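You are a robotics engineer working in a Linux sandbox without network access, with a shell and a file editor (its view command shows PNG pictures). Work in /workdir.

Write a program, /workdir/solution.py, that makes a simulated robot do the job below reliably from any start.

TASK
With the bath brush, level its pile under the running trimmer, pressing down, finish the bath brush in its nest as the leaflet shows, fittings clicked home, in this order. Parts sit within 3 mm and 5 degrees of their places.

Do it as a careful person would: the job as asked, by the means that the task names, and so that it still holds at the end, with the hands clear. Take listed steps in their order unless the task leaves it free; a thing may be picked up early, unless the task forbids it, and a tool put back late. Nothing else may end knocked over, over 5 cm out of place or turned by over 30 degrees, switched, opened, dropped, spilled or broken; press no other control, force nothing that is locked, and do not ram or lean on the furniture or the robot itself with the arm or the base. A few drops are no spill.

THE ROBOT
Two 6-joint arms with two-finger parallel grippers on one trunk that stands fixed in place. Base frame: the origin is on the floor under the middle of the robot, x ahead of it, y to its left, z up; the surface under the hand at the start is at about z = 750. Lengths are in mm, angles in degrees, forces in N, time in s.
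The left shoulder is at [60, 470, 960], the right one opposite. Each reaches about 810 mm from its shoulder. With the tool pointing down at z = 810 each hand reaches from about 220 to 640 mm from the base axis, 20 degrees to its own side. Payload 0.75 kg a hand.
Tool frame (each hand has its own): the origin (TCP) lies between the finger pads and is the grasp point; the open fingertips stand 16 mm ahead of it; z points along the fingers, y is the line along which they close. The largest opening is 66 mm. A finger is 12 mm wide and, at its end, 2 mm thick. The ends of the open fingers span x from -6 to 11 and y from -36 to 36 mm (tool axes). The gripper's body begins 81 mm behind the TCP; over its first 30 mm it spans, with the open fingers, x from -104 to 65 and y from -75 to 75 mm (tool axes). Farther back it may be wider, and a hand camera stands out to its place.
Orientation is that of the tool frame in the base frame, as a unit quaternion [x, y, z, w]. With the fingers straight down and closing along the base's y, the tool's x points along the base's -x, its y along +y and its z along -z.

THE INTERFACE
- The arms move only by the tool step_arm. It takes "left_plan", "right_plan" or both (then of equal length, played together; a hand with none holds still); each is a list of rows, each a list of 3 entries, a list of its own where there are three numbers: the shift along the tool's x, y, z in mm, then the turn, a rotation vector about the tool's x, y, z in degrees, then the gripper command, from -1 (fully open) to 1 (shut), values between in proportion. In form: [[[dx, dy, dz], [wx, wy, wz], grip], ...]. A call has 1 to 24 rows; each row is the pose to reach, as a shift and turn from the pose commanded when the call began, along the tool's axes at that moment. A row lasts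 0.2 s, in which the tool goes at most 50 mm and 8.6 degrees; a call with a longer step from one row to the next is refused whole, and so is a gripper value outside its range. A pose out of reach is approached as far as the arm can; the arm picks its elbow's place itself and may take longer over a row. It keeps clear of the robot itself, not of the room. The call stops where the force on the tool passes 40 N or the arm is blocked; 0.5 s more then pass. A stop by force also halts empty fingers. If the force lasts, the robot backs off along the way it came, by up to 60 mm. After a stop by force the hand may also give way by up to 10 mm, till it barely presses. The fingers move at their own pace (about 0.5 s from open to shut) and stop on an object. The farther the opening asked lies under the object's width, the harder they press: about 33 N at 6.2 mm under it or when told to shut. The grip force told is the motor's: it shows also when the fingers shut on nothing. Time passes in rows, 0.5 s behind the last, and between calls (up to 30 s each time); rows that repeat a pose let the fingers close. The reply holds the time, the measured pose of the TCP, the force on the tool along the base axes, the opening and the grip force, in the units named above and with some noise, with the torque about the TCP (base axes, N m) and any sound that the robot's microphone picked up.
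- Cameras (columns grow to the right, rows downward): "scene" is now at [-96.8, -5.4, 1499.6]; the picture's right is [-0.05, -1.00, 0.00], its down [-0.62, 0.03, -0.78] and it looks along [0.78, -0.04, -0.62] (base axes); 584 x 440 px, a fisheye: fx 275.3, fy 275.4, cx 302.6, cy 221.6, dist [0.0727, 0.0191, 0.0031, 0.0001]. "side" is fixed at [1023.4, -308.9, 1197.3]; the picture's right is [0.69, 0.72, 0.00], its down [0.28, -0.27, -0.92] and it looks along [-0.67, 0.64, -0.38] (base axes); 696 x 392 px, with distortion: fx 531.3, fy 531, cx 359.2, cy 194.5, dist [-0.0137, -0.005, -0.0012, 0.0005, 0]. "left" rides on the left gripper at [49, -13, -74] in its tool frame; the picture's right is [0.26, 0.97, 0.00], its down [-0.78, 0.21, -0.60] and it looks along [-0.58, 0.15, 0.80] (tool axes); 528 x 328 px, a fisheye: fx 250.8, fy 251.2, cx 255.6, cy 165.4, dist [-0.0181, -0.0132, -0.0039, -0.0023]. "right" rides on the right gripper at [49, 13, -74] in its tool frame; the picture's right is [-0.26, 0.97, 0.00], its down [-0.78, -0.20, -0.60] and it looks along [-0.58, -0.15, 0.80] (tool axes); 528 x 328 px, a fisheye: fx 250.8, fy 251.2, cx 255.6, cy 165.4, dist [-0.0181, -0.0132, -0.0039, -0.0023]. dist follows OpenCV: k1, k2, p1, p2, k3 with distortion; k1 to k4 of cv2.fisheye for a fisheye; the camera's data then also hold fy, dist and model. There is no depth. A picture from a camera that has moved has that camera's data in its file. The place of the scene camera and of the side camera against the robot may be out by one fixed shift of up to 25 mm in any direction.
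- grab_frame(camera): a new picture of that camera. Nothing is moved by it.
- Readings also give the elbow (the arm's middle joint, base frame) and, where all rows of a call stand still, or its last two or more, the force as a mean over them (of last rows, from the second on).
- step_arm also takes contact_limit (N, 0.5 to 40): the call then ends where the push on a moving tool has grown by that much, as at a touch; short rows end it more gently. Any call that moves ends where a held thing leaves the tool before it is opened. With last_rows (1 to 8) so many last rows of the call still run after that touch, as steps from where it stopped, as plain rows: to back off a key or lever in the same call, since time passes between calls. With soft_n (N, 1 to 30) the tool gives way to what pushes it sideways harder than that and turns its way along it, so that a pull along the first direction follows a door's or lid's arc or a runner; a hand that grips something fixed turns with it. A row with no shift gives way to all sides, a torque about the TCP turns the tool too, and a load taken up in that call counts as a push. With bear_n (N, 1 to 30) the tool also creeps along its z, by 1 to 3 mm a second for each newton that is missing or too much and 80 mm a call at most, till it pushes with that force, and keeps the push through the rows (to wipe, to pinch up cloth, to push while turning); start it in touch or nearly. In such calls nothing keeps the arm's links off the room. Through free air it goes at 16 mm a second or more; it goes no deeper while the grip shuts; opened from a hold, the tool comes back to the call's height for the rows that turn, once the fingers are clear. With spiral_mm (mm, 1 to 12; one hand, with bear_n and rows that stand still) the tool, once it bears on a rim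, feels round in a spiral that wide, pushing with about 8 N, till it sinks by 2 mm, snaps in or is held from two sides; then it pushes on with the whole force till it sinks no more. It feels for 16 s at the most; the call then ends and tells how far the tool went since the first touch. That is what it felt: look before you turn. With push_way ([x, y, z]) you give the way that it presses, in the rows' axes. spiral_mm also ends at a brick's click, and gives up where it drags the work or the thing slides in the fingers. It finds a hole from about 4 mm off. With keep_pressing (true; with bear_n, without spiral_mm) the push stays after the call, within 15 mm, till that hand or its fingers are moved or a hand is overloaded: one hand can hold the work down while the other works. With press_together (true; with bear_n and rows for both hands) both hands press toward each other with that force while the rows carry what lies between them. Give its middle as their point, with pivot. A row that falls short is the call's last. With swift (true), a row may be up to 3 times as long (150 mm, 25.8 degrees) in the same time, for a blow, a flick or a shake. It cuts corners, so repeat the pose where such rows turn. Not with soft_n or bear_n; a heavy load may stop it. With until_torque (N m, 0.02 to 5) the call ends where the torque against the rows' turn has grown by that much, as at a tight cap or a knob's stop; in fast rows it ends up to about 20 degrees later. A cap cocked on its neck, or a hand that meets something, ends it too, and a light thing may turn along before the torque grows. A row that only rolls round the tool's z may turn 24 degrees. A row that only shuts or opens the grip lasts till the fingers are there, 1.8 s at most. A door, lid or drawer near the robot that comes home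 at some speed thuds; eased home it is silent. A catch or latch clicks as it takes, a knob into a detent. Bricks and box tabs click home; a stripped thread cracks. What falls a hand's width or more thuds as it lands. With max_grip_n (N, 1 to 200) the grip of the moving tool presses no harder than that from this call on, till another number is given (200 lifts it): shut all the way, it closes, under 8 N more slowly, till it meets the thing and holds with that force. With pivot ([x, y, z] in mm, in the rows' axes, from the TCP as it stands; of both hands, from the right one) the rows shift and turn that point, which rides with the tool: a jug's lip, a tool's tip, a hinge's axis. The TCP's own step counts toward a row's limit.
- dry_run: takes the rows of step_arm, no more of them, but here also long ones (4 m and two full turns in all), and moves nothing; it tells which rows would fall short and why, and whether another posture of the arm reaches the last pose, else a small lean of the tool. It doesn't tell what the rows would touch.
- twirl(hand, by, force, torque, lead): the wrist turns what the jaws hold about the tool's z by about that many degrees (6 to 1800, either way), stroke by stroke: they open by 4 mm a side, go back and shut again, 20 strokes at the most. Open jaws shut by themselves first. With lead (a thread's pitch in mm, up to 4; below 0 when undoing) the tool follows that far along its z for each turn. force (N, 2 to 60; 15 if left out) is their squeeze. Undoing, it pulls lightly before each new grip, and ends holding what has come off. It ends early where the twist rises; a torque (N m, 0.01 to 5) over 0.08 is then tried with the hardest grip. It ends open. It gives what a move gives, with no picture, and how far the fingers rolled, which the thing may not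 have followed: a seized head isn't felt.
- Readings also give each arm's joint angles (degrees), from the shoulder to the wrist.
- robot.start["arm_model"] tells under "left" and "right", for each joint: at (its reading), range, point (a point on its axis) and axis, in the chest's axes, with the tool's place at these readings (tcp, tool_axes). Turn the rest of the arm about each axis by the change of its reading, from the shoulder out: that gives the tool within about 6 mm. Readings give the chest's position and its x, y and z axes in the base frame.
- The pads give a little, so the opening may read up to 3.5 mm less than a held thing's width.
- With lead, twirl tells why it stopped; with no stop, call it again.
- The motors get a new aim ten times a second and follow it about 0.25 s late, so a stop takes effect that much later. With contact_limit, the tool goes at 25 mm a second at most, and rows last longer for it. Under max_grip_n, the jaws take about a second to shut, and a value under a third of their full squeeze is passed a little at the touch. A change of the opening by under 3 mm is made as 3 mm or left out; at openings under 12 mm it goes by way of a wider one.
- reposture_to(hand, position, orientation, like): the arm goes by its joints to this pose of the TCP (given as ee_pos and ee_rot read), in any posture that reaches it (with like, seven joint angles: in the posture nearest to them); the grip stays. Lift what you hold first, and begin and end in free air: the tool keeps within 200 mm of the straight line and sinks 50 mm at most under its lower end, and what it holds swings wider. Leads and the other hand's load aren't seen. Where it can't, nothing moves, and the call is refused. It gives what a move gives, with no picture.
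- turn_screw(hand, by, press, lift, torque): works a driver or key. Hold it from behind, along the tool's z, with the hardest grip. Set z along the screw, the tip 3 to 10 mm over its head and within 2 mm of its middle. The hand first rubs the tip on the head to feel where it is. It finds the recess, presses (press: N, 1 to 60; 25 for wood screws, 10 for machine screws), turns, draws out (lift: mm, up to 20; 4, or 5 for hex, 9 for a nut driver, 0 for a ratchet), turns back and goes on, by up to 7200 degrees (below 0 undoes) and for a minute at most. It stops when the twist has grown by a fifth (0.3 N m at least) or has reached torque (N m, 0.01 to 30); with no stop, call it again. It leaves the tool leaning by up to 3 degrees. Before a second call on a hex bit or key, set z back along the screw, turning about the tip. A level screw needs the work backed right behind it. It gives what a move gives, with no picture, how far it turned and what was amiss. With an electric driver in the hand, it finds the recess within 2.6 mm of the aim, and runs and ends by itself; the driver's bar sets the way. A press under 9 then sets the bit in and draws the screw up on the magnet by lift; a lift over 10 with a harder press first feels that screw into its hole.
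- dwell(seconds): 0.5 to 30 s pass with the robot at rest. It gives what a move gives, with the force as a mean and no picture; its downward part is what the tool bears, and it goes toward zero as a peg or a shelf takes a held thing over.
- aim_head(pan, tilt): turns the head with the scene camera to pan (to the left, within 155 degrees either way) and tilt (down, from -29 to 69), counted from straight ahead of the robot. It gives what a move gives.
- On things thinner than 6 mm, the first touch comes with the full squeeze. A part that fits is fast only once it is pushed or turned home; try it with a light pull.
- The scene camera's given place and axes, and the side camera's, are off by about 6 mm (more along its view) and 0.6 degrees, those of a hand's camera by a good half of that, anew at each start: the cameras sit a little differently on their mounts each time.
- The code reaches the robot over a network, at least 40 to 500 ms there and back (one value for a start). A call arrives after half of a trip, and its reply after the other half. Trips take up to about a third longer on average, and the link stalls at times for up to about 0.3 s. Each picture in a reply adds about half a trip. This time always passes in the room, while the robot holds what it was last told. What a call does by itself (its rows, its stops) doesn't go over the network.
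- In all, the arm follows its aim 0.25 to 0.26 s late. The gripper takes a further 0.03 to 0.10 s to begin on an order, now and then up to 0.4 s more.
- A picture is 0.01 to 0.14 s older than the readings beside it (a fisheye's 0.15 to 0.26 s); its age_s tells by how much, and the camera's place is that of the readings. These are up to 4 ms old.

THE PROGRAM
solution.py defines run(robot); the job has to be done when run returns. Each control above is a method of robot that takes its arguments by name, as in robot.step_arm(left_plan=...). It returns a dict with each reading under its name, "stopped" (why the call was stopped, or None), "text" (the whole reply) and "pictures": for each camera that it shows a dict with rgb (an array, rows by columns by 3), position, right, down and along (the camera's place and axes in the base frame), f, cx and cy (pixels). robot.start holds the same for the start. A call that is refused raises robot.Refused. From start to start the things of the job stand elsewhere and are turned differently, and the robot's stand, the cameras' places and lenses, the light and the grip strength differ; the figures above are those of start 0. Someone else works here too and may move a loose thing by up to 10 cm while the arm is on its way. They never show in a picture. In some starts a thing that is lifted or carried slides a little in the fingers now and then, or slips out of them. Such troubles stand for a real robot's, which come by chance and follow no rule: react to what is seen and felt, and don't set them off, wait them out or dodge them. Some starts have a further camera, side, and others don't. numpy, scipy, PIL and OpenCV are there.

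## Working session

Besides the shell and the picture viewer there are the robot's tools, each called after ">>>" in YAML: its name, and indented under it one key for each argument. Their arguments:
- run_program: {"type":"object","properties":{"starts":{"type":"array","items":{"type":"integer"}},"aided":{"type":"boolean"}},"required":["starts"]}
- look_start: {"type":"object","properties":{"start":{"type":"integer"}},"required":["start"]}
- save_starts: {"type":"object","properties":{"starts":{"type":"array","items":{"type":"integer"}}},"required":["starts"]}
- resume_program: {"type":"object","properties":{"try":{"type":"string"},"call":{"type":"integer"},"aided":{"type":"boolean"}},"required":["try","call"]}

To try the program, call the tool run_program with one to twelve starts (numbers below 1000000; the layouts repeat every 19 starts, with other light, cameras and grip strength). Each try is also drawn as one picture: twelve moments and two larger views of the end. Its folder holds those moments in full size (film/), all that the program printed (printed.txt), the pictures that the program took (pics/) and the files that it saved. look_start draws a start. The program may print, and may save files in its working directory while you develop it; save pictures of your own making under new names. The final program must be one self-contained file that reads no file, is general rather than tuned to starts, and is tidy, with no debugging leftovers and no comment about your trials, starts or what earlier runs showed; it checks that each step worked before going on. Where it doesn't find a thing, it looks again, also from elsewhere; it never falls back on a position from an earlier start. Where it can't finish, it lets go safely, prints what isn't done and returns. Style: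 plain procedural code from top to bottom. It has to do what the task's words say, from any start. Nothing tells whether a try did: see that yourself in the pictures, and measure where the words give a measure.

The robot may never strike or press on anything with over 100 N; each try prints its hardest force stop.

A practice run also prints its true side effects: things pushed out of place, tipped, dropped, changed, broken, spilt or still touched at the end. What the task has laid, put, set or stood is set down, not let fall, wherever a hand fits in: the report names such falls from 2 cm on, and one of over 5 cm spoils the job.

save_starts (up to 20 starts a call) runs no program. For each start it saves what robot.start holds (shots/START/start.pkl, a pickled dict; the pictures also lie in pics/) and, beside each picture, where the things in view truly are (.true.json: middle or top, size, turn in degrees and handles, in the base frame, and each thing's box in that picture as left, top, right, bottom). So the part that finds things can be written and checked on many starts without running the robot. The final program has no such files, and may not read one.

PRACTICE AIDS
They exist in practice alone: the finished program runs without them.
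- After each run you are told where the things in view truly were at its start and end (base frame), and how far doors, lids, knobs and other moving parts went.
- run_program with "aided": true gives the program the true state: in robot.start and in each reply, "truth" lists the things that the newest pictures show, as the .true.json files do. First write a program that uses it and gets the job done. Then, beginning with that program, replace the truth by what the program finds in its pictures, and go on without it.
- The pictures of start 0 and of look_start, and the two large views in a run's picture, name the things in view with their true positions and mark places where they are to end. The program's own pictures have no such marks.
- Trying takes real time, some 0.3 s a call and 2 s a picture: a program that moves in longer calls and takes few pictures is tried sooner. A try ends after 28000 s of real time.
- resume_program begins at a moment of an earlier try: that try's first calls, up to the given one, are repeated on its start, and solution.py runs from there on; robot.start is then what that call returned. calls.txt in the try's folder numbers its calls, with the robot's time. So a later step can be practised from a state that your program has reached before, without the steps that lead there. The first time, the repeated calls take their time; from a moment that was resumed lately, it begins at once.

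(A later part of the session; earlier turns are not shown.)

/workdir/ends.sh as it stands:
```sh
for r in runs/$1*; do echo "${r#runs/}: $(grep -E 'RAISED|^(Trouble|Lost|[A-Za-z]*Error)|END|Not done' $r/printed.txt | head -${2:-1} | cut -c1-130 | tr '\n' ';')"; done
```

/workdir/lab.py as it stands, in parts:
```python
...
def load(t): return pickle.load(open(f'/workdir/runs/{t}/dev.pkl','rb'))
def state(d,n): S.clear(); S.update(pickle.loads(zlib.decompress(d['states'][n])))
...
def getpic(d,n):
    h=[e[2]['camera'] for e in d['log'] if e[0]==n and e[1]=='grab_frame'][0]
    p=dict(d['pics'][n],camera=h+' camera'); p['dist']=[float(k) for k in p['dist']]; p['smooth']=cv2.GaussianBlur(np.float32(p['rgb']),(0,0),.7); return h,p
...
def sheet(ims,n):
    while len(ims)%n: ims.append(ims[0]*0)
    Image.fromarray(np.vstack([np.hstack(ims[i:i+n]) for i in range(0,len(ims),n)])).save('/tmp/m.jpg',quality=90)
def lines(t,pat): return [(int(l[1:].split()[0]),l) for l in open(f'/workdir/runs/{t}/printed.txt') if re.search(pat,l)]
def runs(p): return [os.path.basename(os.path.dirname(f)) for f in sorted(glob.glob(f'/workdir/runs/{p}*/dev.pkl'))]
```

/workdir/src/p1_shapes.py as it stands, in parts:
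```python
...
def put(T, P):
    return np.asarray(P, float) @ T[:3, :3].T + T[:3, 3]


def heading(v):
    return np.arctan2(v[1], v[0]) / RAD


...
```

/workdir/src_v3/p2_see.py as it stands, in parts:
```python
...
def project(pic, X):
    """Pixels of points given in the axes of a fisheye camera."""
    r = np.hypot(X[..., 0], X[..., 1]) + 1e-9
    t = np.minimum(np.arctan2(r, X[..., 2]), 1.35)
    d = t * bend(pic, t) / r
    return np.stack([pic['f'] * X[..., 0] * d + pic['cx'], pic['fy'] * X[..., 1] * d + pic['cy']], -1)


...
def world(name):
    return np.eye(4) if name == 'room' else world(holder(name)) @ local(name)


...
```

>>> run_program:
  starts: [266,267,268,269,271,272,273,275,276,277,281,283]
  aided: true

```text
start 266: the program ran to its end; ended at 598 s after 385 calls; force stops 0; side effects: bath hanger is still touched; picture: runs/060_start266/film.png
truly, at the start (base frame, mm): bath brush middle [465.0, 252.0, 789.0], turned -89.0 degrees; work board middle [414.0, 163.0, 762.0], turned -89.0 degrees; wooden grip middle [362.0, 18.0, 771.0], turned -89.0 degrees; brass rivet middle [431.0, 69.0, 780.0], turned -89.0 degrees; brass rivet middle [432.0, 19.0, 780.0], turned -89.0 degrees; brass rivet middle [432.0, -31.0, 780.0], turned -89.0 degrees; red thumb pad middle [486.0, 70.0, 776.0], turned -89.0 degrees; steel eyelet middle [487.0, 20.0, 777.0], turned -89.0 degrees; white hanging loop middle [487.0, -31.0, 784.0], turned -89.0 degrees; rough brush middle [646.0, 331.0, 911.0], turned 60.0 degrees; rough brush middle [644.0, 330.0, 865.0], turned 10.0 degrees; rough brush middle [642.0, 329.0, 819.0], turned -40.0 degrees; trimmed brush middle [636.0, 516.0, 869.0], turned 21.0 degrees; rough brush middle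 [639.0, 328.0, 773.0], turned -90.0 degrees; rough brush middle [598.0, 205.0, 773.0], turned 0.0 degrees; fibre wad middle [583.0, 38.0, 754.0]
truly, at the end (base frame, mm): bath brush middle [358.0, 252.0, 789.0], turned -89.0 degrees; work board middle [414.0, 163.0, 762.0], turned -89.0 degrees; wooden grip middle [358.0, 205.0, 789.0], turned -89.0 degrees; brass rivet middle [358.0, 232.0, 786.0], turned -75.0 degrees; brass rivet middle [358.0, 205.0, 786.0], turned -90.0 degrees; brass rivet middle [359.0, 177.0, 786.0], turned -88.0 degrees; red thumb pad middle [357.0, 265.0, 782.0], turned -133.0 degrees; steel eyelet middle [359.0, 147.0, 778.0], turned -120.0 degrees; white hanging loop middle [487.0, -31.0, 784.0], turned -89.0 degrees; fibre wad middle [583.0, 38.0, 754.0]; matted fibre clump middle [631.0, 11.0, 757.0], turned -90.0 degrees; fibre wad middle [643.0, -36.0, 756.0]; fibre wad middle [593.0, 87.0, 754.0]; matted fibre clump middle [630.0, 67.0, 761.0], turned -90.0 degrees; fibre wad middle [653.0, -81.0, 757.0]; matted fibre clump middle [667.0, -10.0, 759.0], turned -90.0 degrees
truly, parts that move: clamp screw turns from 0 (shut) to 180 (open) degrees: 180 at the start, 180 to 180 on the way, 180 at the end; sanding drum turns from 0 (shut) to 360 (open) degrees: 364301 at the start, 364301 to 837802 on the way, 837802 at the end; trimmer head slides from -6 (shut) to 10 (open) mm: -0 at the start, -0 to -0 on the way, -0 at the end

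start 267: the program ran to its end; ended at 864 s after 464 calls; force stops 0; side effects: none; picture: runs/060_start267/film.png
truly, at the start (base frame, mm): bath brush middle [374.0, 158.0, 789.0], turned -89.0 degrees; work board middle [323.0, 70.0, 762.0], turned -89.0 degrees; wooden grip middle [269.0, -76.0, 771.0], turned -89.0 degrees; brass rivet middle [339.0, -25.0, 780.0], turned -89.0 degrees; brass rivet middle [339.0, -75.0, 780.0], turned -89.0 degrees; brass rivet middle [340.0, -125.0, 780.0], turned -89.0 degrees; red thumb pad middle [394.0, -25.0, 776.0], turned -89.0 degrees; steel eyelet middle [394.0, -75.0, 777.0], turned -89.0 degrees; white hanging loop middle [395.0, -125.0, 784.0], turned -89.0 degrees; rough brush middle [546.0, 231.0, 911.0], turned 60.0 degrees; rough brush middle [544.0, 230.0, 865.0], turned 10.0 degrees; fibre wad middle [483.0, -62.0, 754.0]; rough brush middle [502.0, 106.0, 773.0], turned -5.0 degrees; fibre wad middle [493.0, -13.0, 754.0]; rough brush middle [542.0, 229.0, 819.0], turned -40.0 degrees; matted fibre clump middle [531.0, -89.0, 757.0], turned -90.0 degrees
truly, at the end (base frame, mm): bath brush middle [268.0, 158.0, 789.0], turned -89.0 degrees; work board middle [323.0, 70.0, 762.0], turned -89.0 degrees; wooden grip middle [269.0, 111.0, 789.0], turned -89.0 degrees; brass rivet middle [268.0, 138.0, 786.0], turned -90.0 degrees; brass rivet middle [268.0, 111.0, 786.0], turned -75.0 degrees; brass rivet middle [269.0, 83.0, 786.0], turned -74.0 degrees; red thumb pad middle [268.0, 171.0, 782.0], turned -120.0 degrees; steel eyelet middle [269.0, 53.0, 778.0], turned -55.0 degrees; white hanging loop middle [269.0, 53.0, 794.0], turned -89.0 degrees
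truly, parts that move: clamp screw turns from 0 (shut) to 180 (open) degrees: 180 at the start, 180 to 180 on the way, 180 at the end; sanding drum turns from 0 (shut) to 360 (open) degrees: 342730 at the start, 342730 to 1.04024e+06 on the way, 1.04024e+06 at the end; trimmer head slides from -6 (shut) to 10 (open) mm: -0 at the start, -0.1 to -0 on the way, -0.1 at the end

start 268: the program ran to its end; ended at 878 s after 483 calls; force stops 0; side effects: none; picture: runs/060_start268/film.png
truly, at the start (base frame, mm): bath brush middle [417.0, 127.0, 789.0], turned -91.0 degrees; work board middle [363.0, 40.0, 762.0], turned -91.0 degrees; wooden grip middle [304.0, -104.0, 771.0], turned -91.0 degrees; brass rivet middle [375.0, -55.0, 780.0], turned -91.0 degrees; brass rivet middle [374.0, -105.0, 780.0], turned -91.0 degrees; brass rivet middle [373.0, -155.0, 780.0], turned -91.0 degrees; red thumb pad middle [430.0, -57.0, 776.0], turned -91.0 degrees; steel eyelet middle [429.0, -107.0, 777.0], turned -91.0 degrees; white hanging loop middle [428.0, -157.0, 784.0], turned -91.0 degrees; rough brush middle [596.0, 181.0, 911.0], turned 60.0 degrees; rough brush middle [594.0, 180.0, 865.0], turned 10.0 degrees; fibre wad middle [533.0, -112.0, 754.0]; rough brush middle [592.0, 179.0, 819.0], turned -40.0 degrees; matted fibre clump middle [581.0, -139.0, 757.0], turned -90.0 degrees; fibre wad middle [593.0, -186.0, 756.0]; fibre wad middle [543.0, -63.0, 754.0]
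truly, at the end (base frame, mm): bath brush middle [310.0, 128.0, 789.0], turned -91.0 degrees; work board middle [363.0, 39.0, 762.0], turned -91.0 degrees; wooden grip middle [309.0, 81.0, 789.0], turned -91.0 degrees; brass rivet middle [310.0, 108.0, 786.0], turned -74.0 degrees; brass rivet middle [309.0, 80.0, 786.0], turned -63.0 degrees; brass rivet middle [309.0, 53.0, 786.0], turned -70.0 degrees; red thumb pad middle [281.0, 141.0, 774.0], turned -77.0 degrees; steel eyelet middle [308.0, 23.0, 778.0], turned -77.0 degrees; white hanging loop middle [308.0, 22.0, 794.0], turned -92.0 degrees; bath brush leaflet middle [337.0, 521.0, 883.0], turned -90.0 degrees
truly, parts that move: clamp screw turns from 0 (shut) to 180 (open) degrees: 180 at the start, 180 to 180 on the way, 180 at the end; sanding drum turns from 0 (shut) to 360 (open) degrees: 335386 at the start, 335386 to 1.02791e+06 on the way, 1.02791e+06 at the end; trimmer head slides from -6 (shut) to 10 (open) mm: -0 at the start, -0.1 to -0 on the way, -0.1 at the end

start 269: the program ran to its end; ended at 708 s after 423 calls; force stops 0; side effects: none; picture: runs/060_start269/film.png
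truly, at the start (base frame, mm): bath brush middle [403.0, 164.0, 789.0], turned -89.0 degrees; work board middle [352.0, 76.0, 762.0], turned -89.0 degrees; wooden grip middle [300.0, -70.0, 771.0], turned -89.0 degrees; brass rivet middle [369.0, -19.0, 780.0], turned -89.0 degrees; brass rivet middle [370.0, -69.0, 780.0], turned -89.0 degrees; brass rivet middle [371.0, -119.0, 780.0], turned -89.0 degrees; red thumb pad middle [424.0, -18.0, 776.0], turned -89.0 degrees; steel eyelet middle [425.0, -68.0, 777.0], turned -89.0 degrees; white hanging loop middle [426.0, -119.0, 784.0], turned -89.0 degrees; rough brush middle [596.0, 231.0, 911.0], turned 60.0 degrees; rough brush middle [594.0, 230.0, 865.0], turned 10.0 degrees; rough brush middle [563.0, 106.0, 773.0], turned 2.0 degrees; rough brush middle [592.0, 229.0, 819.0], turned -40.0 degrees; rough brush middle [589.0, 228.0, 773.0], turned -90.0 degrees; fibre wad middle [543.0, -13.0, 754.0]; fibre wad middle [533.0, -62.0, 754.0]
truly, at the end (base frame, mm): bath brush middle [296.0, 164.0, 789.0], turned -89.0 degrees; work board middle [352.0, 76.0, 762.0], turned -89.0 degrees; wooden grip middle [297.0, 116.0, 789.0], turned -89.0 degrees; brass rivet middle [296.0, 144.0, 786.0], turned -104.0 degrees; brass rivet middle [297.0, 116.0, 786.0], turned -75.0 degrees; brass rivet middle [298.0, 89.0, 786.0], turned -58.0 degrees; red thumb pad middle [295.0, 177.0, 782.0], turned -132.0 degrees; steel eyelet middle [298.0, 59.0, 778.0], turned -56.0 degrees; white hanging loop middle [298.0, 58.0, 794.0], turned -89.0 degrees
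truly, parts that move: clamp screw turns from 0 (shut) to 180 (open) degrees: 180 at the start, 180 to 180 on the way, 180 at the end; sanding drum turns from 0 (shut) to 360 (open) degrees: 292157 at the start, 292157 to 857472 on the way, 857472 at the end; trimmer head slides from -6 (shut) to 10 (open) mm: -0 at the start, -0.1 to -0 on the way, -0.1 at the end

start 271: the program ran to its end; ended at 517 s after 300 calls; force stops 0; side effects: bath rivet is still touched; picture: runs/060_start271/film.png
truly, at the start (base frame, mm): bath brush middle [447.0, 31.0, 789.0], turned -89.0 degrees; work board middle [397.0, -58.0, 762.0], turned -89.0 degrees; wooden grip middle [345.0, -204.0, 771.0], turned -89.0 degrees; brass rivet middle [414.0, -153.0, 780.0], turned -89.0 degrees; brass rivet middle [415.0, -203.0, 780.0], turned -89.0 degrees; brass rivet middle [416.0, -253.0, 780.0], turned -89.0 degrees; red thumb pad middle [469.0, -151.0, 776.0], turned -89.0 degrees; steel eyelet middle [470.0, -201.0, 777.0], turned -89.0 degrees; white hanging loop middle [471.0, -252.0, 784.0], turned -89.0 degrees; rough brush middle [646.0, 131.0, 911.0], turned 60.0 degrees; rough brush middle [644.0, 130.0, 865.0], turned 10.0 degrees; fibre wad middle [583.0, -162.0, 754.0]; rough brush middle [602.0, 8.0, 773.0], turned 2.0 degrees; rough brush middle [642.0, 129.0, 819.0], turned -40.0 degrees; fibre wad middle [653.0, -281.0, 757.0]; fibre wad middle [643.0, -236.0, 756.0]
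truly, at the end (base frame, mm): bath brush middle [341.0, 28.0, 789.0], turned -89.0 degrees; work board middle [397.0, -58.0, 762.0], turned -89.0 degrees; wooden grip middle [389.0, -3.0, 783.0], turned -15.0 degrees; brass rivet middle [340.0, 5.0, 798.0], turned -60.0 degrees; brass rivet middle [415.0, -203.0, 780.0], turned -89.0 degrees; brass rivet middle [416.0, -253.0, 780.0], turned -89.0 degrees; red thumb pad middle [469.0, -152.0, 776.0], turned -89.0 degrees; steel eyelet middle [470.0, -202.0, 777.0], turned -89.0 degrees; white hanging loop middle [471.0, -252.0, 784.0], turned -89.0 degrees; rough brush middle [602.0, 8.0, 773.0], turned 2.0 degrees; fibre wad middle [593.0, -113.0, 754.0]; fibre wad middle [583.0, -162.0, 754.0]; fibre wad middle [631.0, -72.0, 755.0]; matted fibre clump middle [630.0, -133.0, 761.0], turned -90.0 degrees; rough brush middle [642.0, 129.0, 819.0], turned -40.0 degrees; rough brush middle [639.0, 128.0, 773.0], turned -90.0 degrees
truly, parts that move: clamp screw turns from 0 (shut) to 180 (open) degrees: 180 at the start, 180 to 180 on the way, 180 at the end; trimmer head slides from -6 (shut) to 10 (open) mm: -0 at the start, -0.1 to -0 on the way, -0.1 at the end; sanding drum turns from 0 (shut) to 360 (open) degrees: 303533 at the start, 303533 to 937219 on the way, 937219 at the end

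start 272: the program ran to its end; ended at 710 s after 415 calls; force stops 0; side effects: none; picture: runs/060_start272/film.png
truly, at the start (base frame, mm): bath brush middle [445.0, 157.0, 789.0], turned -89.0 degrees; work board middle [394.0, 68.0, 762.0], turned -89.0 degrees; wooden grip middle [341.0, -77.0, 771.0], turned -89.0 degrees; brass rivet middle [410.0, -27.0, 780.0], turned -89.0 degrees; brass rivet middle [411.0, -77.0, 780.0], turned -89.0 degrees; brass rivet middle [411.0, -127.0, 780.0], turned -89.0 degrees; red thumb pad middle [465.0, -26.0, 776.0], turned -89.0 degrees; steel eyelet middle [466.0, -76.0, 777.0], turned -89.0 degrees; white hanging loop middle [466.0, -126.0, 784.0], turned -89.0 degrees; rough brush middle [646.0, 231.0, 911.0], turned 60.0 degrees; rough brush middle [644.0, 230.0, 865.0], turned 10.0 degrees; rough brush middle [598.0, 105.0, 773.0], turned 0.0 degrees; rough brush middle [642.0, 229.0, 819.0], turned -40.0 degrees; rough brush middle [639.0, 228.0, 773.0], turned -90.0 degrees; fibre wad middle [583.0, -62.0, 754.0]; trimmed brush middle [637.0, 416.0, 869.0], turned 21.0 degrees
truly, at the end (base frame, mm): bath brush middle [338.0, 155.0, 789.0], turned -89.0 degrees; work board middle [394.0, 68.0, 762.0], turned -89.0 degrees; wooden grip middle [339.0, 108.0, 789.0], turned -89.0 degrees; brass rivet middle [339.0, 135.0, 786.0], turned -89.0 degrees; brass rivet middle [339.0, 108.0, 786.0], turned -73.0 degrees; brass rivet middle [340.0, 80.0, 786.0], turned -80.0 degrees; red thumb pad middle [338.0, 168.0, 782.0], turned 61.0 degrees; steel eyelet middle [340.0, 50.0, 778.0], turned -59.0 degrees; white hanging loop middle [340.0, 50.0, 794.0], turned -89.0 degrees
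truly, parts that move: clamp screw turns from 0 (shut) to 180 (open) degrees: 180 at the start, 180 to 180 on the way, 180 at the end; trimmer head slides from -6 (shut) to 10 (open) mm: -0 at the start, -0.1 to -0 on the way, -0.1 at the end; sanding drum turns from 0 (shut) to 360 (open) degrees: 400848 at the start, 400848 to 888461 on the way, 888461 at the end

start 273: the program ran to its end; ended at 808 s after 435 calls; force stops 1, the hardest at 40 N; side effects: none; picture: runs/060_start273/film.png
truly, at the start (base frame, mm): bath brush middle [453.0, 113.0, 789.0], turned -92.0 degrees; work board middle [398.0, 27.0, 762.0], turned -92.0 degrees; wooden grip middle [339.0, -117.0, 771.0], turned -92.0 degrees; brass rivet middle [410.0, -69.0, 780.0], turned -92.0 degrees; brass rivet middle [409.0, -119.0, 780.0], turned -92.0 degrees; brass rivet middle [407.0, -169.0, 780.0], turned -92.0 degrees; red thumb pad middle [465.0, -71.0, 776.0], turned -92.0 degrees; steel eyelet middle [464.0, -121.0, 777.0], turned -92.0 degrees; white hanging loop middle [462.0, -171.0, 784.0], turned -92.0 degrees; rough brush middle [646.0, 181.0, 911.0], turned 60.0 degrees; rough brush middle [644.0, 180.0, 865.0], turned 10.0 degrees; rough brush middle [583.0, 55.0, 773.0], turned 3.0 degrees; rough brush middle [642.0, 179.0, 819.0], turned -40.0 degrees; rough brush middle [639.0, 178.0, 773.0], turned -90.0 degrees; trimmed brush middle [637.0, 366.0, 869.0], turned 21.0 degrees; fibre wad middle [593.0, -63.0, 754.0]
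truly, at the end (base frame, mm): bath brush middle [345.0, 116.0, 789.0], turned -92.0 degrees; work board middle [398.0, 26.0, 762.0], turned -92.0 degrees; wooden grip middle [343.0, 68.0, 789.0], turned -92.0 degrees; brass rivet middle [344.0, 96.0, 786.0], turned -86.0 degrees; brass rivet middle [344.0, 68.0, 786.0], turned -53.0 degrees; brass rivet middle [343.0, 41.0, 786.0], turned -66.0 degrees; red thumb pad middle [345.0, 129.0, 782.0], turned -60.0 degrees; steel eyelet middle [342.0, 11.0, 778.0], turned -62.0 degrees; white hanging loop middle [342.0, 10.0, 794.0], turned -93.0 degrees
truly, parts that move: clamp screw turns from 0 (shut) to 180 (open) degrees: 180 at the start, 180 to 180 on the way, 180 at the end; trimmer head slides from -6 (shut) to 10 (open) mm: -0 at the start, -0.1 to -0 on the way, -0.1 at the end; sanding drum turns from 0 (shut) to 360 (open) degrees: 440333 at the start, 440333 to 1.0625e+06 on the way, 1.0625e+06 at the end

start 275: the program ran to its end; ended at 619 s after 393 calls; force stops 0; side effects: bath pad is still touched; picture: runs/060_start275/film.png
truly, at the start (base frame, mm): bath brush middle [371.0, 226.0, 789.0], turned -91.0 degrees; work board middle [318.0, 139.0, 762.0], turned -91.0 degrees; wooden grip middle [261.0, -5.0, 771.0], turned -91.0 degrees; brass rivet middle [332.0, 44.0, 780.0], turned -91.0 degrees; brass rivet middle [331.0, -6.0, 780.0], turned -91.0 degrees; brass rivet middle [330.0, -56.0, 780.0], turned -91.0 degrees; red thumb pad middle [387.0, 43.0, 776.0], turned -91.0 degrees; steel eyelet middle [386.0, -7.0, 777.0], turned -91.0 degrees; white hanging loop middle [385.0, -58.0, 784.0], turned -91.0 degrees; rough brush middle [546.0, 281.0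, 911.0], turned 60.0 degrees; rough brush middle [544.0, 280.0, 865.0], turned 10.0 degrees; rough brush middle [542.0, 279.0, 819.0], turned -40.0 degrees; rough brush middle [499.0, 155.0, 773.0], turned -1.0 degrees; rough brush middle [539.0, 278.0, 773.0], turned -90.0 degrees; dark fibre wad middle [686.0, 184.0, 1001.0]; clamp screw middle [672.0, 313.0, 1052.0], turned to 180.0 degrees (shut 0.0, open 180.0)
truly, at the end (base frame, mm): bath brush middle [263.0, 228.0, 789.0], turned -90.0 degrees; work board middle [318.0, 139.0, 762.0], turned -91.0 degrees; wooden grip middle [263.0, 180.0, 789.0], turned -90.0 degrees; brass rivet middle [263.0, 208.0, 786.0], turned -90.0 degrees; brass rivet middle [263.0, 180.0, 786.0], turned -88.0 degrees; brass rivet middle [263.0, 153.0, 786.0], turned -91.0 degrees; red thumb pad middle [262.0, 241.0, 809.0], turned -120.0 degrees; steel eyelet middle [386.0, -7.0, 777.0], turned -91.0 degrees; white hanging loop middle [385.0, -58.0, 784.0], turned -91.0 degrees; rough brush middle [499.0, 155.0, 773.0], turned -1.0 degrees; rough brush middle [542.0, 279.0, 819.0], turned -40.0 degrees; rough brush middle [539.0, 278.0, 773.0], turned -90.0 degrees; rough brush middle [544.0, 280.0, 865.0], turned 10.0 degrees; rough brush middle [546.0, 281.0, 911.0], turned 60.0 degrees; fibre wad middle [493.0, 37.0, 754.0]; fibre wad middle [531.0, 78.0, 755.0]
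truly, parts that move: clamp screw turns from 0 (shut) to 180 (open) degrees: 180 at the start, 180 to 180 on the way, 180 at the end; sanding drum turns from 0 (shut) to 360 (open) degrees: 295095 at the start, 295095 to 878381 on the way, 878381 at the end; trimmer head slides from -6 (shut) to 10 (open) mm: -0 at the start, -0 to -0 on the way, -0 at the end

start 276: the program ran to its end; ended at 721 s after 453 calls; force stops 0; side effects: none; picture: runs/060_start276/film.png
truly, at the start (base frame, mm): bath brush middle [444.0, 102.0, 789.0], turned -89.0 degrees; work board middle [394.0, 13.0, 762.0], turned -89.0 degrees; wooden grip middle [340.0, -133.0, 771.0], turned -89.0 degrees; brass rivet middle [410.0, -82.0, 780.0], turned -89.0 degrees; brass rivet middle [410.0, -132.0, 780.0], turned -89.0 degrees; brass rivet middle [411.0, -182.0, 780.0], turned -89.0 degrees; red thumb pad middle [465.0, -81.0, 776.0], turned -89.0 degrees; steel eyelet middle [465.0, -131.0, 777.0], turned -89.0 degrees; white hanging loop middle [466.0, -181.0, 784.0], turned -89.0 degrees; fibre wad middle [583.0, -112.0, 754.0]; fibre wad middle [653.0, -231.0, 757.0]; fibre wad middle [643.0, -186.0, 756.0]; rough brush middle [646.0, 181.0, 911.0], turned 60.0 degrees; matted fibre clump middle [631.0, -139.0, 757.0], turned -90.0 degrees; rough brush middle [644.0, 180.0, 865.0], turned 10.0 degrees; fibre wad middle [593.0, -63.0, 754.0]
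truly, at the end (base frame, mm): bath brush middle [338.0, 101.0, 789.0], turned -89.0 degrees; work board middle [393.0, 13.0, 762.0], turned -89.0 degrees; wooden grip middle [339.0, 53.0, 789.0], turned -89.0 degrees; brass rivet middle [338.0, 81.0, 786.0], turned -75.0 degrees; brass rivet middle [338.0, 54.0, 786.0], turned -74.0 degrees; brass rivet middle [339.0, 26.0, 786.0], turned -75.0 degrees; red thumb pad middle [338.0, 114.0, 782.0], turned -42.0 degrees; steel eyelet middle [339.0, -4.0, 778.0], turned -60.0 degrees; white hanging loop middle [339.0, -4.0, 794.0], turned -89.0 degrees
truly, parts that move: clamp screw turns from 0 (shut) to 180 (open) degrees: 180 at the start, 180 to 180 on the way, 180 at the end; trimmer head slides from -6 (shut) to 10 (open) mm: -0 at the start, -0.1 to -0 on the way, -0.1 at the end; sanding drum turns from 0 (shut) to 360 (open) degrees: 324672 at the start, 324672 to 930941 on the way, 930941 at the end

start 277: the program ran to its end; ended at 619 s after 295 calls; force stops 0; side effects: bath rivet is still touched; picture: runs/060_start277/film.png
truly, at the start (base frame, mm): bath brush middle [460.0, 183.0, 789.0], turned -93.0 degrees; work board middle [404.0, 98.0, 762.0], turned -93.0 degrees; wooden grip middle [341.0, -44.0, 771.0], turned -93.0 degrees; brass rivet middle [414.0, 2.0, 780.0], turned -93.0 degrees; brass rivet middle [411.0, -48.0, 780.0], turned -93.0 degrees; brass rivet middle [408.0, -98.0, 780.0], turned -93.0 degrees; red thumb pad middle [469.0, -1.0, 776.0], turned -93.0 degrees; steel eyelet middle [466.0, -51.0, 777.0], turned -93.0 degrees; white hanging loop middle [463.0, -101.0, 784.0], turned -93.0 degrees; rough brush middle [646.0, 281.0, 911.0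], turned 60.0 degrees; rough brush middle [585.0, 158.0, 773.0], turned -3.0 degrees; rough brush middle [644.0, 280.0, 865.0], turned 10.0 degrees; rough brush middle [642.0, 279.0, 819.0], turned -40.0 degrees; fibre wad middle [583.0, -12.0, 754.0]; fibre wad middle [593.0, 37.0, 754.0]; rough brush middle [639.0, 278.0, 773.0], turned -90.0 degrees
truly, at the end (base frame, mm): bath brush middle [354.0, 188.0, 789.0], turned -93.0 degrees; work board middle [404.0, 97.0, 762.0], turned -93.0 degrees; wooden grip middle [342.0, 146.0, 792.0], turned -116.0 degrees; brass rivet middle [354.0, 170.0, 798.0], turned -126.0 degrees; brass rivet middle [411.0, -48.0, 780.0], turned -93.0 degrees; brass rivet middle [409.0, -98.0, 780.0], turned -93.0 degrees; red thumb pad middle [469.0, -1.0, 776.0], turned -93.0 degrees; steel eyelet middle [466.0, -51.0, 777.0], turned -93.0 degrees; white hanging loop middle [463.0, -101.0, 784.0], turned -93.0 degrees; rough brush middle [585.0, 158.0, 773.0], turned -3.0 degrees; fibre wad middle [593.0, 37.0, 754.0]; fibre wad middle [583.0, -12.0, 754.0]; fibre wad middle [631.0, 78.0, 755.0]; rough brush middle [642.0, 279.0, 819.0], turned -40.0 degrees; rough brush middle [639.0, 278.0, 773.0], turned -90.0 degrees; rough brush middle [644.0, 280.0, 865.0], turned 10.0 degrees
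truly, parts that move: clamp screw turns from 0 (shut) to 180 (open) degrees: 180 at the start, 180 to 180 on the way, 180 at the end; sanding drum turns from 0 (shut) to 360 (open) degrees: 397651 at the start, 397651 to 1.11684e+06 on the way, 1.11684e+06 at the end; trimmer head slides from -6 (shut) to 10 (open) mm: -0 at the start, -0.1 to -0 on the way, -0.1 at the end

start 281: the program ran to its end; ended at 430 s after 251 calls; force stops 2, the hardest at 40 N; side effects: none; picture: runs/060_start281/film.png
truly, at the start (base frame, mm): bath brush middle [262.0, 25.0, 789.0], turned 89.0 degrees; work board middle [315.0, 112.0, 762.0], turned 89.0 degrees; wooden grip middle [372.0, 257.0, 771.0], turned 89.0 degrees; brass rivet middle [301.0, 207.0, 780.0], turned 89.0 degrees; brass rivet middle [302.0, 257.0, 780.0], turned 89.0 degrees; brass rivet middle [302.0, 307.0, 780.0], turned 89.0 degrees; red thumb pad middle [246.0, 208.0, 776.0], turned 89.0 degrees; steel eyelet middle [247.0, 258.0, 777.0], turned 89.0 degrees; white hanging loop middle [247.0, 308.0, 784.0], turned 89.0 degrees; bath brush leaflet middle [302.0, 604.0, 883.0], turned -93.0 degrees; trimmed brush middle [536.0, 466.0, 869.0], turned 21.0 degrees; trimmed brush middle [535.0, 465.0, 835.0], turned -16.0 degrees; rough brush middle [546.0, 281.0, 911.0], turned 60.0 degrees; rough brush middle [544.0, 280.0, 865.0], turned 10.0 degrees; trimmed brush middle [536.0, 463.0, 801.0], turned -53.0 degrees; rough brush middle [542.0, 279.0, 819.0], turned -40.0 degrees
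truly, at the end (base frame, mm): bath brush middle [369.0, 49.0, 794.0], turned 89.0 degrees; work board middle [315.0, 112.0, 762.0], turned 89.0 degrees; wooden grip middle [372.0, 257.0, 771.0], turned 89.0 degrees; brass rivet middle [301.0, 207.0, 780.0], turned 89.0 degrees; brass rivet middle [302.0, 257.0, 780.0], turned 89.0 degrees; brass rivet middle [302.0, 307.0, 780.0], turned 89.0 degrees; red thumb pad middle [246.0, 208.0, 776.0], turned 89.0 degrees; steel eyelet middle [247.0, 258.0, 777.0], turned 89.0 degrees; white hanging loop middle [247.0, 308.0, 784.0], turned 89.0 degrees; fibre wad middle [483.0, -12.0, 754.0]; fibre wad middle [493.0, 37.0, 754.0]; matted fibre clump middle [530.0, 17.0, 761.0], turned -90.0 degrees; matted fibre clump middle [531.0, -39.0, 757.0], turned -90.0 degrees; fibre wad middle [531.0, 78.0, 755.0]; rough brush middle [498.0, 151.0, 773.0], turned -2.0 degrees; matted fibre clump middle [551.0, 9.0, 763.0], turned -90.0 degrees
truly, parts that move: clamp screw turns from 0 (shut) to 180 (open) degrees: 180 at the start, 180 to 180 on the way, 180 at the end; sanding drum turns from 0 (shut) to 360 (open) degrees: 277267 at the start, 277267 to 1.13778e+06 on the way, 1.13778e+06 at the end; trimmer head slides from -6 (shut) to 10 (open) mm: -0 at the start, -0.1 to -0 on the way, -0.1 at the end

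start 283: the program ran to its end; ended at 586 s after 384 calls; force stops 0; side effects: none; picture: runs/060_start283/film.png
truly, at the start (base frame, mm): bath brush middle [292.0, -142.0, 789.0], turned 90.0 degrees; work board middle [344.0, -54.0, 762.0], turned 90.0 degrees; wooden grip middle [399.0, 91.0, 771.0], turned 90.0 degrees; brass rivet middle [329.0, 41.0, 780.0], turned 90.0 degrees; brass rivet middle [329.0, 91.0, 780.0], turned 90.0 degrees; brass rivet middle [330.0, 141.0, 780.0], turned 90.0 degrees; red thumb pad middle [274.0, 42.0, 776.0], turned 90.0 degrees; steel eyelet middle [274.0, 92.0, 777.0], turned 90.0 degrees; white hanging loop middle [275.0, 142.0, 784.0], turned 90.0 degrees; rough brush middle [596.0, 131.0, 911.0], turned 60.0 degrees; rough brush middle [594.0, 130.0, 865.0], turned 10.0 degrees; rough brush middle [592.0, 129.0, 819.0], turned -40.0 degrees; trimmed brush middle [587.0, 316.0, 869.0], turned 21.0 degrees; rough brush middle [589.0, 128.0, 773.0], turned -90.0 degrees; trimmed brush middle [586.0, 315.0, 835.0], turned -16.0 degrees; rough brush middle [575.0, 4.0, 773.0], turned 1.0 degrees
truly, at the end (base frame, mm): bath brush middle [398.0, -144.0, 789.0], turned 90.0 degrees; work board middle [344.0, -54.0, 762.0], turned 90.0 degrees; wooden grip middle [398.0, -97.0, 789.0], turned 90.0 degrees; brass rivet middle [398.0, -124.0, 786.0], turned 75.0 degrees; brass rivet middle [398.0, -96.0, 786.0], turned 76.0 degrees; brass rivet middle [398.0, -69.0, 786.0], turned 44.0 degrees; red thumb pad middle [398.0, -157.0, 782.0], turned 91.0 degrees; steel eyelet middle [274.0, 92.0, 777.0], turned 90.0 degrees; white hanging loop middle [275.0, 142.0, 784.0], turned 90.0 degrees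; rough brush middle [575.0, 4.0, 773.0], turned 1.0 degrees; rough brush middle [589.0, 128.0, 773.0], turned -90.0 degrees; rough brush middle [592.0, 129.0, 819.0], turned -40.0 degrees; rough brush middle [594.0, 130.0, 865.0], turned 10.0 degrees; fibre wad middle [543.0, -113.0, 754.0]; rough brush middle [596.0, 131.0, 911.0], turned 60.0 degrees; fibre wad middle [581.0, -72.0, 755.0]
truly, parts that move: clamp screw turns from 0 (shut) to 180 (open) degrees: 180 at the start, 180 to 180 on the way, 180 at the end; sanding drum turns from 0 (shut) to 360 (open) degrees: 269290 at the start, 269290 to 876163 on the way, 876163 at the end; trimmer head slides from -6 (shut) to 10 (open) mm: -0 at the start, -0 to -0 on the way, -0 at the end
```

```bash
cd /workdir; bash ends.sh 060 2; for r in runs/060*; do echo "${r#runs/060_start}: $(grep -E '> stroke' $r/printed.txt | sed -E 's/.*stroke ([-0-9.]+).*/\1/' | tr '\n' ' ') | $(grep -E '> slide False' $r/printed.txt | sed -E 's/^\[([0-9]+).*TRUE/\1/; s/\. */ /g; s/ +/ /g' | tr '\n' ';' | cut -c1-200)"; done
```

```text
060_start266: [385 598s] > take RAISED Lost('the loop is not in the fingers');[385 598s] > fit_part RAISED Lost('the loop is not in the fingers');
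060_start267: [464 864s] END;
060_start268: [402 738s] > fit_part RAISED Trouble('the pad has not clicked home');[483 878s] END;
060_start269: [423 708s] END;
060_start271: 
060_start272: [415 710s] END;
060_start273: [435 808s] END;
060_start275: [393 619s] > fit_part RAISED Trouble('the pad does not go into its hole');
060_start276: [453 720s] END;
060_start277: 
060_start281: [251 430s] > let_go RAISED Lost('the brush is not where it was');[251 430s] > lay_in_nest RAISED Lost('the brush is not where it was');
060_start283: [384 586s] > take RAISED Lost('the eyelet is not where it was');[384 586s] > fit_part RAISED Lost('the eyelet is not where it was');
266: 13.4 39.0  | 
267: 13.3 37.0  | 
268: 14.5 33.5  | 
269: 10.1 30.3  | 
271: 9.2 35.3  | 
272: 12.9 33.2  | 
273: 13.8 33.8  | 144 [32 26 0 ] s25 t0;
275: 8.2 37.4  | 
276: 13.3 36.4  | 
277: 11.7 37.6  | 
281: -55.2 -34.8 10.3 39.0  | 98 [-60 -19 1 ] s18 t1;121 [-51 -4 0 ] s16 t1;
283: 16.4 38.7  | 
```

```bash
cd /workdir; cat pile.py; for r in runs/060*; do echo "${r#runs/060_start}: $(grep -B1 'look r' $r/printed.txt | grep '> slide' | sed -E 's/^\[([0-9]+) [0-9]+s\] > slide (True|False)/\1/; s/\. +/ /g; s/\.\]/]/g; s/ +/ /g; s/\[ /[/g' | tr '\n' ';' | cut -c1-330)"; done; tail -n 4 runs/060_start271/printed.txt runs/060_start277/printed.txt | cut -c1-200 | grep -v '^ *$'
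```

```text
"""pile.py run calls... : upright zoom on the brush's head"""
exec(open('lab.py').read())
from PIL import Image
ims=[]
for a in sys.argv[1:]:
    if '_' in a: d=load(a); continue
    n=int(a); state(d,n if n in d['states'] else n-1); p=dict(d['pics'][n]); p['dist']=[float(k) for k in p['dist']]
    cam=[e[2]['camera'] for e in d['log'] if e[0]==n and e[1]=='grab_frame'][0]+' camera'
    C=world(cam); c=put(world('brush'),(0,0,25)); w=c-C[:3,3]; w/=norm(w); r=np.cross(w,(0,0,1)); r/=norm(r); u=np.cross(r,w)
    x,y=np.meshgrid(np.linspace(-110,110,480),np.linspace(66,-66,288))
    uv=project(p,put(inv(C),c+x[...,None]*r+y[...,None]*u))
    im=cv2.remap(np.array(p['rgb']),np.float32(uv),None,cv2.INTER_CUBIC); im=(255*(im/255.)**0.65).astype(np.uint8)
    cv2.putText(im,str(n),(5,20),0,.7,(255,255,0),2); ims.append(im)
while len(ims)%3: ims.append(ims[0]*0)
Image.fromarray(np.vstack([np.hstack(ims[i:i+3]) for i in range(0,len(ims),3)])).save('/tmp/m.jpg',quality=90)
266: 105 [13 -4] 19 [13.8 -3.4 -1.4] 19 [-17 4 3] 33.5 TRUE [11 -5 0] s19 t0;138 [38 -16] 19 [38.6 -16.4 -0.8] 20 [-15 4 3] 33.5 TRUE [35 -17 0] s19 t0;
267: 107 [13 -4] 15 [13.5 -4.3 -2.1] 15 [-13 7 1] 33.6 TRUE [10 -4 0] s15 t0;142 [38 -16] 17 [36.2 -18.6 -1 ] 18 [-13 8 1] 33.6 TRUE [35 -16 0] s17 t0;
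268: 108 [13 -4] 21 [12.8 -1.1 -0.8] 21 [-8 2 4] 33.8 TRUE [10 -4 0] s22 t0;145 [38 -16] 20 [33.7 -18.3 -0.1] 21 [-10 5 5] 33.8 TRUE [29 -19 0] s21 t0;
269: 104 [13 -4] 21 [10.3 -9.4 -2.1] 21 [-15 5 2] 33.7 TRUE [8 -12 0] s22 t0;139 [38 -16] 20 [30.6 -30.2 -1.7] 22 [-14 3 3] 33.7 TRUE [28 -32 0] s22 t0;
271: 107 [12 17] 21 [10.8 19.8 -0.7] 21 [-5 4 7] 33.4 TRUE [7 12 0] s23 t0;144 [37 56] 26 [36.5 54.3 -1.6] 26 [7 -6 8] 33.4 TRUE [34 48 0] s27 t0;
272: 102 [13 6] 21 [13.1 8.3 -0.1] 21 [-16 6 3] 33.6 TRUE [11 5 0] s22 t0;138 [38 30] 22 [34.1 22.4 -1.5] 22 [-32 17 7] 33.4 TRUE [31 21 0] s23 t0;
273: 108 [13 6] 21 [15.8 10.5 -0.9] 20 [-9 3 4] 33.4 TRUE [11 5 0] s22 t0;144 [38 30] 25 [34 24.5 -2.8] 25 [-27 11 -1] 33.4 TRUE [32 26 0] s25 t0;
275: 104 [13 -4] 15 [14.4 -3.3 -3.2] 15 [5 -5 7] 33.9 TRUE [1 -8 0] s16 t0;138 [38 -16] 17 [37.7 -15.6 -1.4] 17 [-12 4 2] 33.6 TRUE [33 -18 0] s17 t0;
276: 104 [12 17] 21 [13.4 19.4 0 ] 21 [-13 6 4] 33.7 TRUE [13 18 0] s22 t0;139 [37 56] 23 [37.3 54.3 -0.9] 23 [-11 6 5] 33.7 TRUE [36 51 0] s24 t0;
277: 108 [13 -4] 21 [13.5 0.3 0.5] 20 [-14 5 4] 33.7 TRUE [7 -5 0] s22 t0;143 [38 -16] 20 [37.2 -16.3 -0.1] 20 [-14 7 4] 33.7 TRUE [31 -18 0] s21 t0;
281: 98 [-47 -11] 15 [-51.4 -15.5 -2 ] 16 [-2 2 -2] 33.6 TRUE [-60 -19 1] s18 t1;121 [-34 -8] 15 [-36.4 -3.5 -2.8] 15 [0 1 -2] 33.9 TRUE [-51 -4 0] s16 t1;149 [13 -4] 15 [11.6 -4.9 -0.7] 15 [-11 3 3] 33.6 TRUE [-7 -2 0] s16 t0;183 [38 -16] 17 [40.3 -17.2 0.1] 17 [-11 4 3] 33.6 TRUE [22 -13 0] s17 t0;
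283: 111 [13 -4] 21 [15.4 -3.4 -3.6] 21 [7 -7 6] 33.6 TRUE [15 -7 0] s22 t0;144 [38 -16] 30 [38.7 -15.9 3.5] 30 [-20 4 11] 33.6 TRUE [36 -18 3] s31 t2;
==> runs/060_start271/printed.txt <==
Refused: row 2 steps farther than a row can; nothing moved
==> runs/060_start277/printed.txt <==
Refused: row 1 steps farther than a row can; nothing moved
```

```bash
cd /workdir; cat > piles.py <<'EOF'
"""piles.py NNN [k]: upright zoom on the pile in the k-th last right picture at the trimmer"""
exec(open('lab.py').read())
ims=[]; k=int((sys.argv+[1])[2])
for t in runs(sys.argv[1]):
    d=load(t); L=lines(t,'> stroke')
    if not L: continue
    n=[n for n,l in lines(t,'look r') if n<=L[-1][0]][-k]; state(d,n); h,p=getpic(d,n)
    C=world('right camera'); c=put(world('brush'),(0,0,27)); w=c-C[:3,3]; w/=norm(w); r=np.cross(w,(0,0,1)); r/=norm(r); u=np.cross(r,w)
    x,y=np.meshgrid(np.linspace(-75,75,360),np.linspace(40,-40,192))
    im=cv2.remap(np.array(p['rgb']),np.float32(project(p,put(inv(C),c+x[...,None]*r+y[...,None]*u))),None,cv2.INTER_CUBIC); im=(255*(im/255.)**0.6).astype(np.uint8)
    cv2.putText(im,f'{t[9:]}:{n}',(5,16),0,.5,(255,255,0),1); ims.append(im)
sheet(ims,4)
EOF
python piles.py 060
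```

```text
(no output)
```

View /tmp/m.jpg

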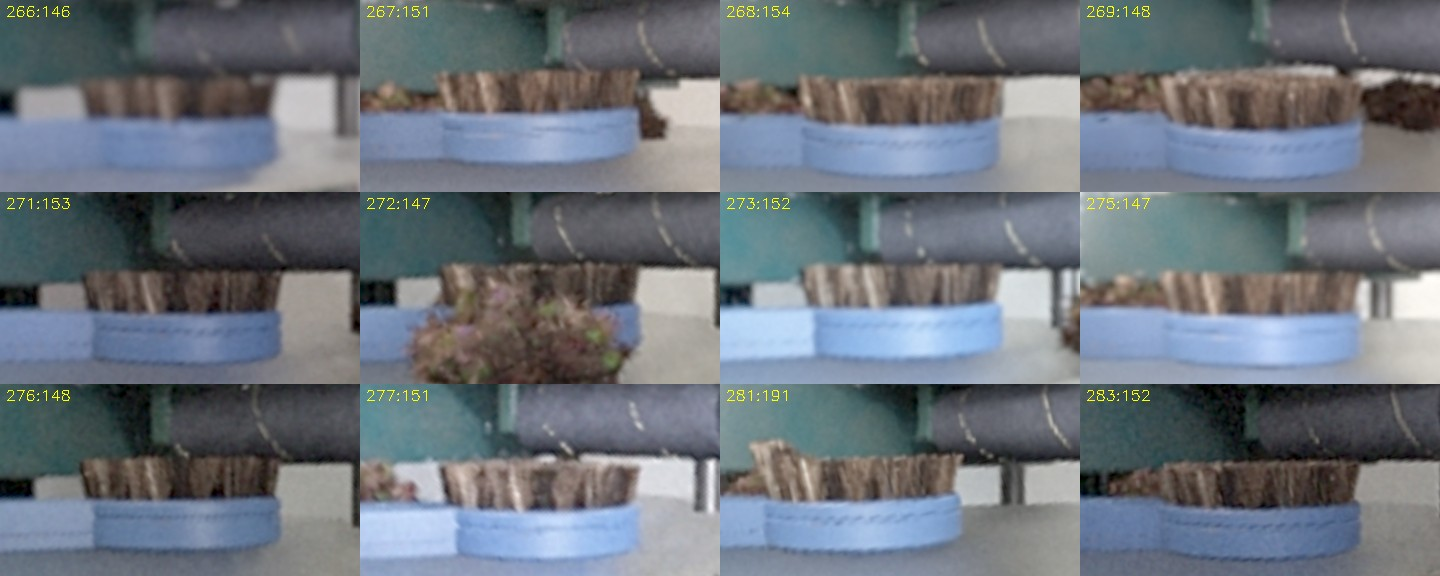

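```bash
cd /workdir; cat > trb.py <<'EOF'
"""trb.py NNN: error of the trimmer's estimate over the run"""
exec(open('lab.py').read())
np.set_printoptions(precision=0)
for t in runs(sys.argv[1]):
    d=load(t); T=[x for e in d['log'] if e[1]!='drive' for x in e[3].get('truth',[]) if x['name']=='sanding drum']
    if not T: continue
    R=[n for n,l in lines(t,'look r')]; out=[]; L=dict(lines(t,'look'))
    for n in [R[0],R[1]-3,R[1],R[2],R[3],R[4],R[6]][:7]:
        state(d,n); out.append(f"{n}:{(put(world('trimmer'),(0,0,54))-T[0]['centre']).round().astype(int).tolist()}{heading(world('trimmer')[:,0]):.1f} {(re.findall('tr([0-9.]+)',L.get(n,''))+[''])[0]}".replace(', ',' '))
    print(t[9:],*out,sep=' | ')
EOF
python trb.py 060; grep 'look r' runs/060_start281/printed.txt | head -5 | cut -c1-90
```

```text
266 | 24:[3 0 0]2.3 0.46 | 63:[-2 0 1]2.1 0.53 | 66:[-2 1 1]2.1 0.53 | 68:[-2 1 1]2.2 0.42 | 93:[-2 0 1]2.1 0.41 | 106:[-2 0 0]2.1 0.37 | 123:[-2 0 1]2.1 0.39
267 | 24:[-4 -4 1]2.1 0.61 | 64:[-7 0 1]2.1  | 67:[-6 0 1]2.3 0.54 | 69:[-6 0 1]2.4 0.48 | 93:[-6 0 1]2.3 0.46 | 108:[-6 0 0]2.4 0.44 | 127:[-6 0 0]2.4 0.47
268 | 24:[7 -1 0]1.3 0.44 | 65:[4 -6 0]1.2 0.55 | 68:[2 -9 0]1.1 0.51 | 70:[2 -8 0]1.1 0.45 | 95:[2 -9 0]1.1 0.47 | 109:[2 -9 0]1.1 0.44 | 128:[2 -9 0]1.1 0.49
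269 | 24:[-6 -2 -1]2.2 0.63 | 63:[-5 2 0]2.2 0.41 | 66:[-4 3 0]2.3 0.58 | 68:[-4 3 0]2.4 0.51 | 92:[-4 3 0]2.3 0.52 | 105:[-4 3 0]2.4 0.54 | 122:[-4 3 0]2.3 0.52
271 | 24:[11 3 -6]1.6 0.39 | 23:[12 6 -6]1.6 0.46 | 26:[8 1 -8]1.6  | 28:[8 1 -8]1.6  | 31:[8 0 -8]1.6  | 33:[8 0 -8]1.6  | 38:[7 0 -8]1.5 
272 | 24:[3 -2 -1]1.6 0.57 | 62:[1 -2 -1]1.7  | 65:[1 -1 -1]1.8 0.61 | 67:[1 -2 -1]1.8 0.56 | 91:[0 -2 -1]1.8 0.56 | 103:[0 -2 -1]1.8 0.54 | 122:[0 -2 -1]1.8 0.54
273 | 24:[-3 0 -2]1.9 0.36 | 65:[-7 2 -2]2.1 0.46 | 68:[-6 3 -2]2.0 0.58 | 70:[-6 4 -2]2.1 0.45 | 94:[-7 4 -2]2.1 0.40 | 109:[-7 4 -2]2.1 0.43 | 127:[-7 4 -2]2.2 0.43
275 | 24:[-10 -1 0]1.7 0.54 | 63:[-12 -1 0]1.6  | 66:[-12 -5 0]1.6 0.50 | 68:[-12 -5 0]1.7 0.39 | 92:[-12 -5 -1]1.8 0.42 | 105:[-11 -5 -1]1.8 0.41 | 122:[-11 -5 -1]1.8 0.43
276 | 24:[7 -4 -4]1.3 0.44 | 65:[0 1 -3]1.5 0.47 | 68:[0 1 -3]1.5 0.55 | 70:[-1 1 -3]1.5 0.47 | 92:[-2 1 -3]1.6 0.50 | 105:[-2 1 -3]1.6 0.49 | 122:[-2 1 -3]1.6 0.47
277 | 24:[-3 1 -2]2.5 0.42 | 65:[-11 6 -1]2.8 0.46 | 68:[-12 4 -1]2.7 0.59 | 70:[-12 4 -1]2.6 0.51 | 96:[-12 4 -1]2.6 0.53 | 109:[-12 4 -1]2.6 0.53 | 128:[-12 4 -1]2.6 0.52
281 | 24:[-10 -5 -1]1.8 0.62 | 63:[-12 -1 1]1.9  | 66:[-10 0 1]2.2 0.65 | 68:[-10 0 1]2.3 0.56 | 93:[-10 1 1]2.3 0.51 | 99:[-10 1 0]2.3 0.51 | 114:[-10 1 0]2.2 0.53
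283 | 24:[-1 3 -2]1.5 0.56 | 23:[-3 3 -4]1.0 0.66 | 26:[0 4 -1]1.5  | 28:[0 4 -1]1.5  | 31:[1 4 -1]1.5  | 33:[1 4 -1]1.5  | 37:[1 5 0]1.6 
[24 29s] look r r-0.61 r+0.54 bd0.56 bh0.86 gp0.87 tr0.62 
[66 96s] look r l-1.00 l+0.88 r-0.68 r+0.93 bh0.72 tr0.65 
[68 98s] look r l-1.00 l+0.94 r-0.90 r+0.76 bh0.64 tr0.56 lt0.09 
[93 129s] look r l-0.69 r-0.78 r+0.78 bh0.68 tr0.51 
[99 148s] look r l-1.00 l+0.62 r-0.77 r+0.79 bh0.35 tr0.51 lt0.19 
```

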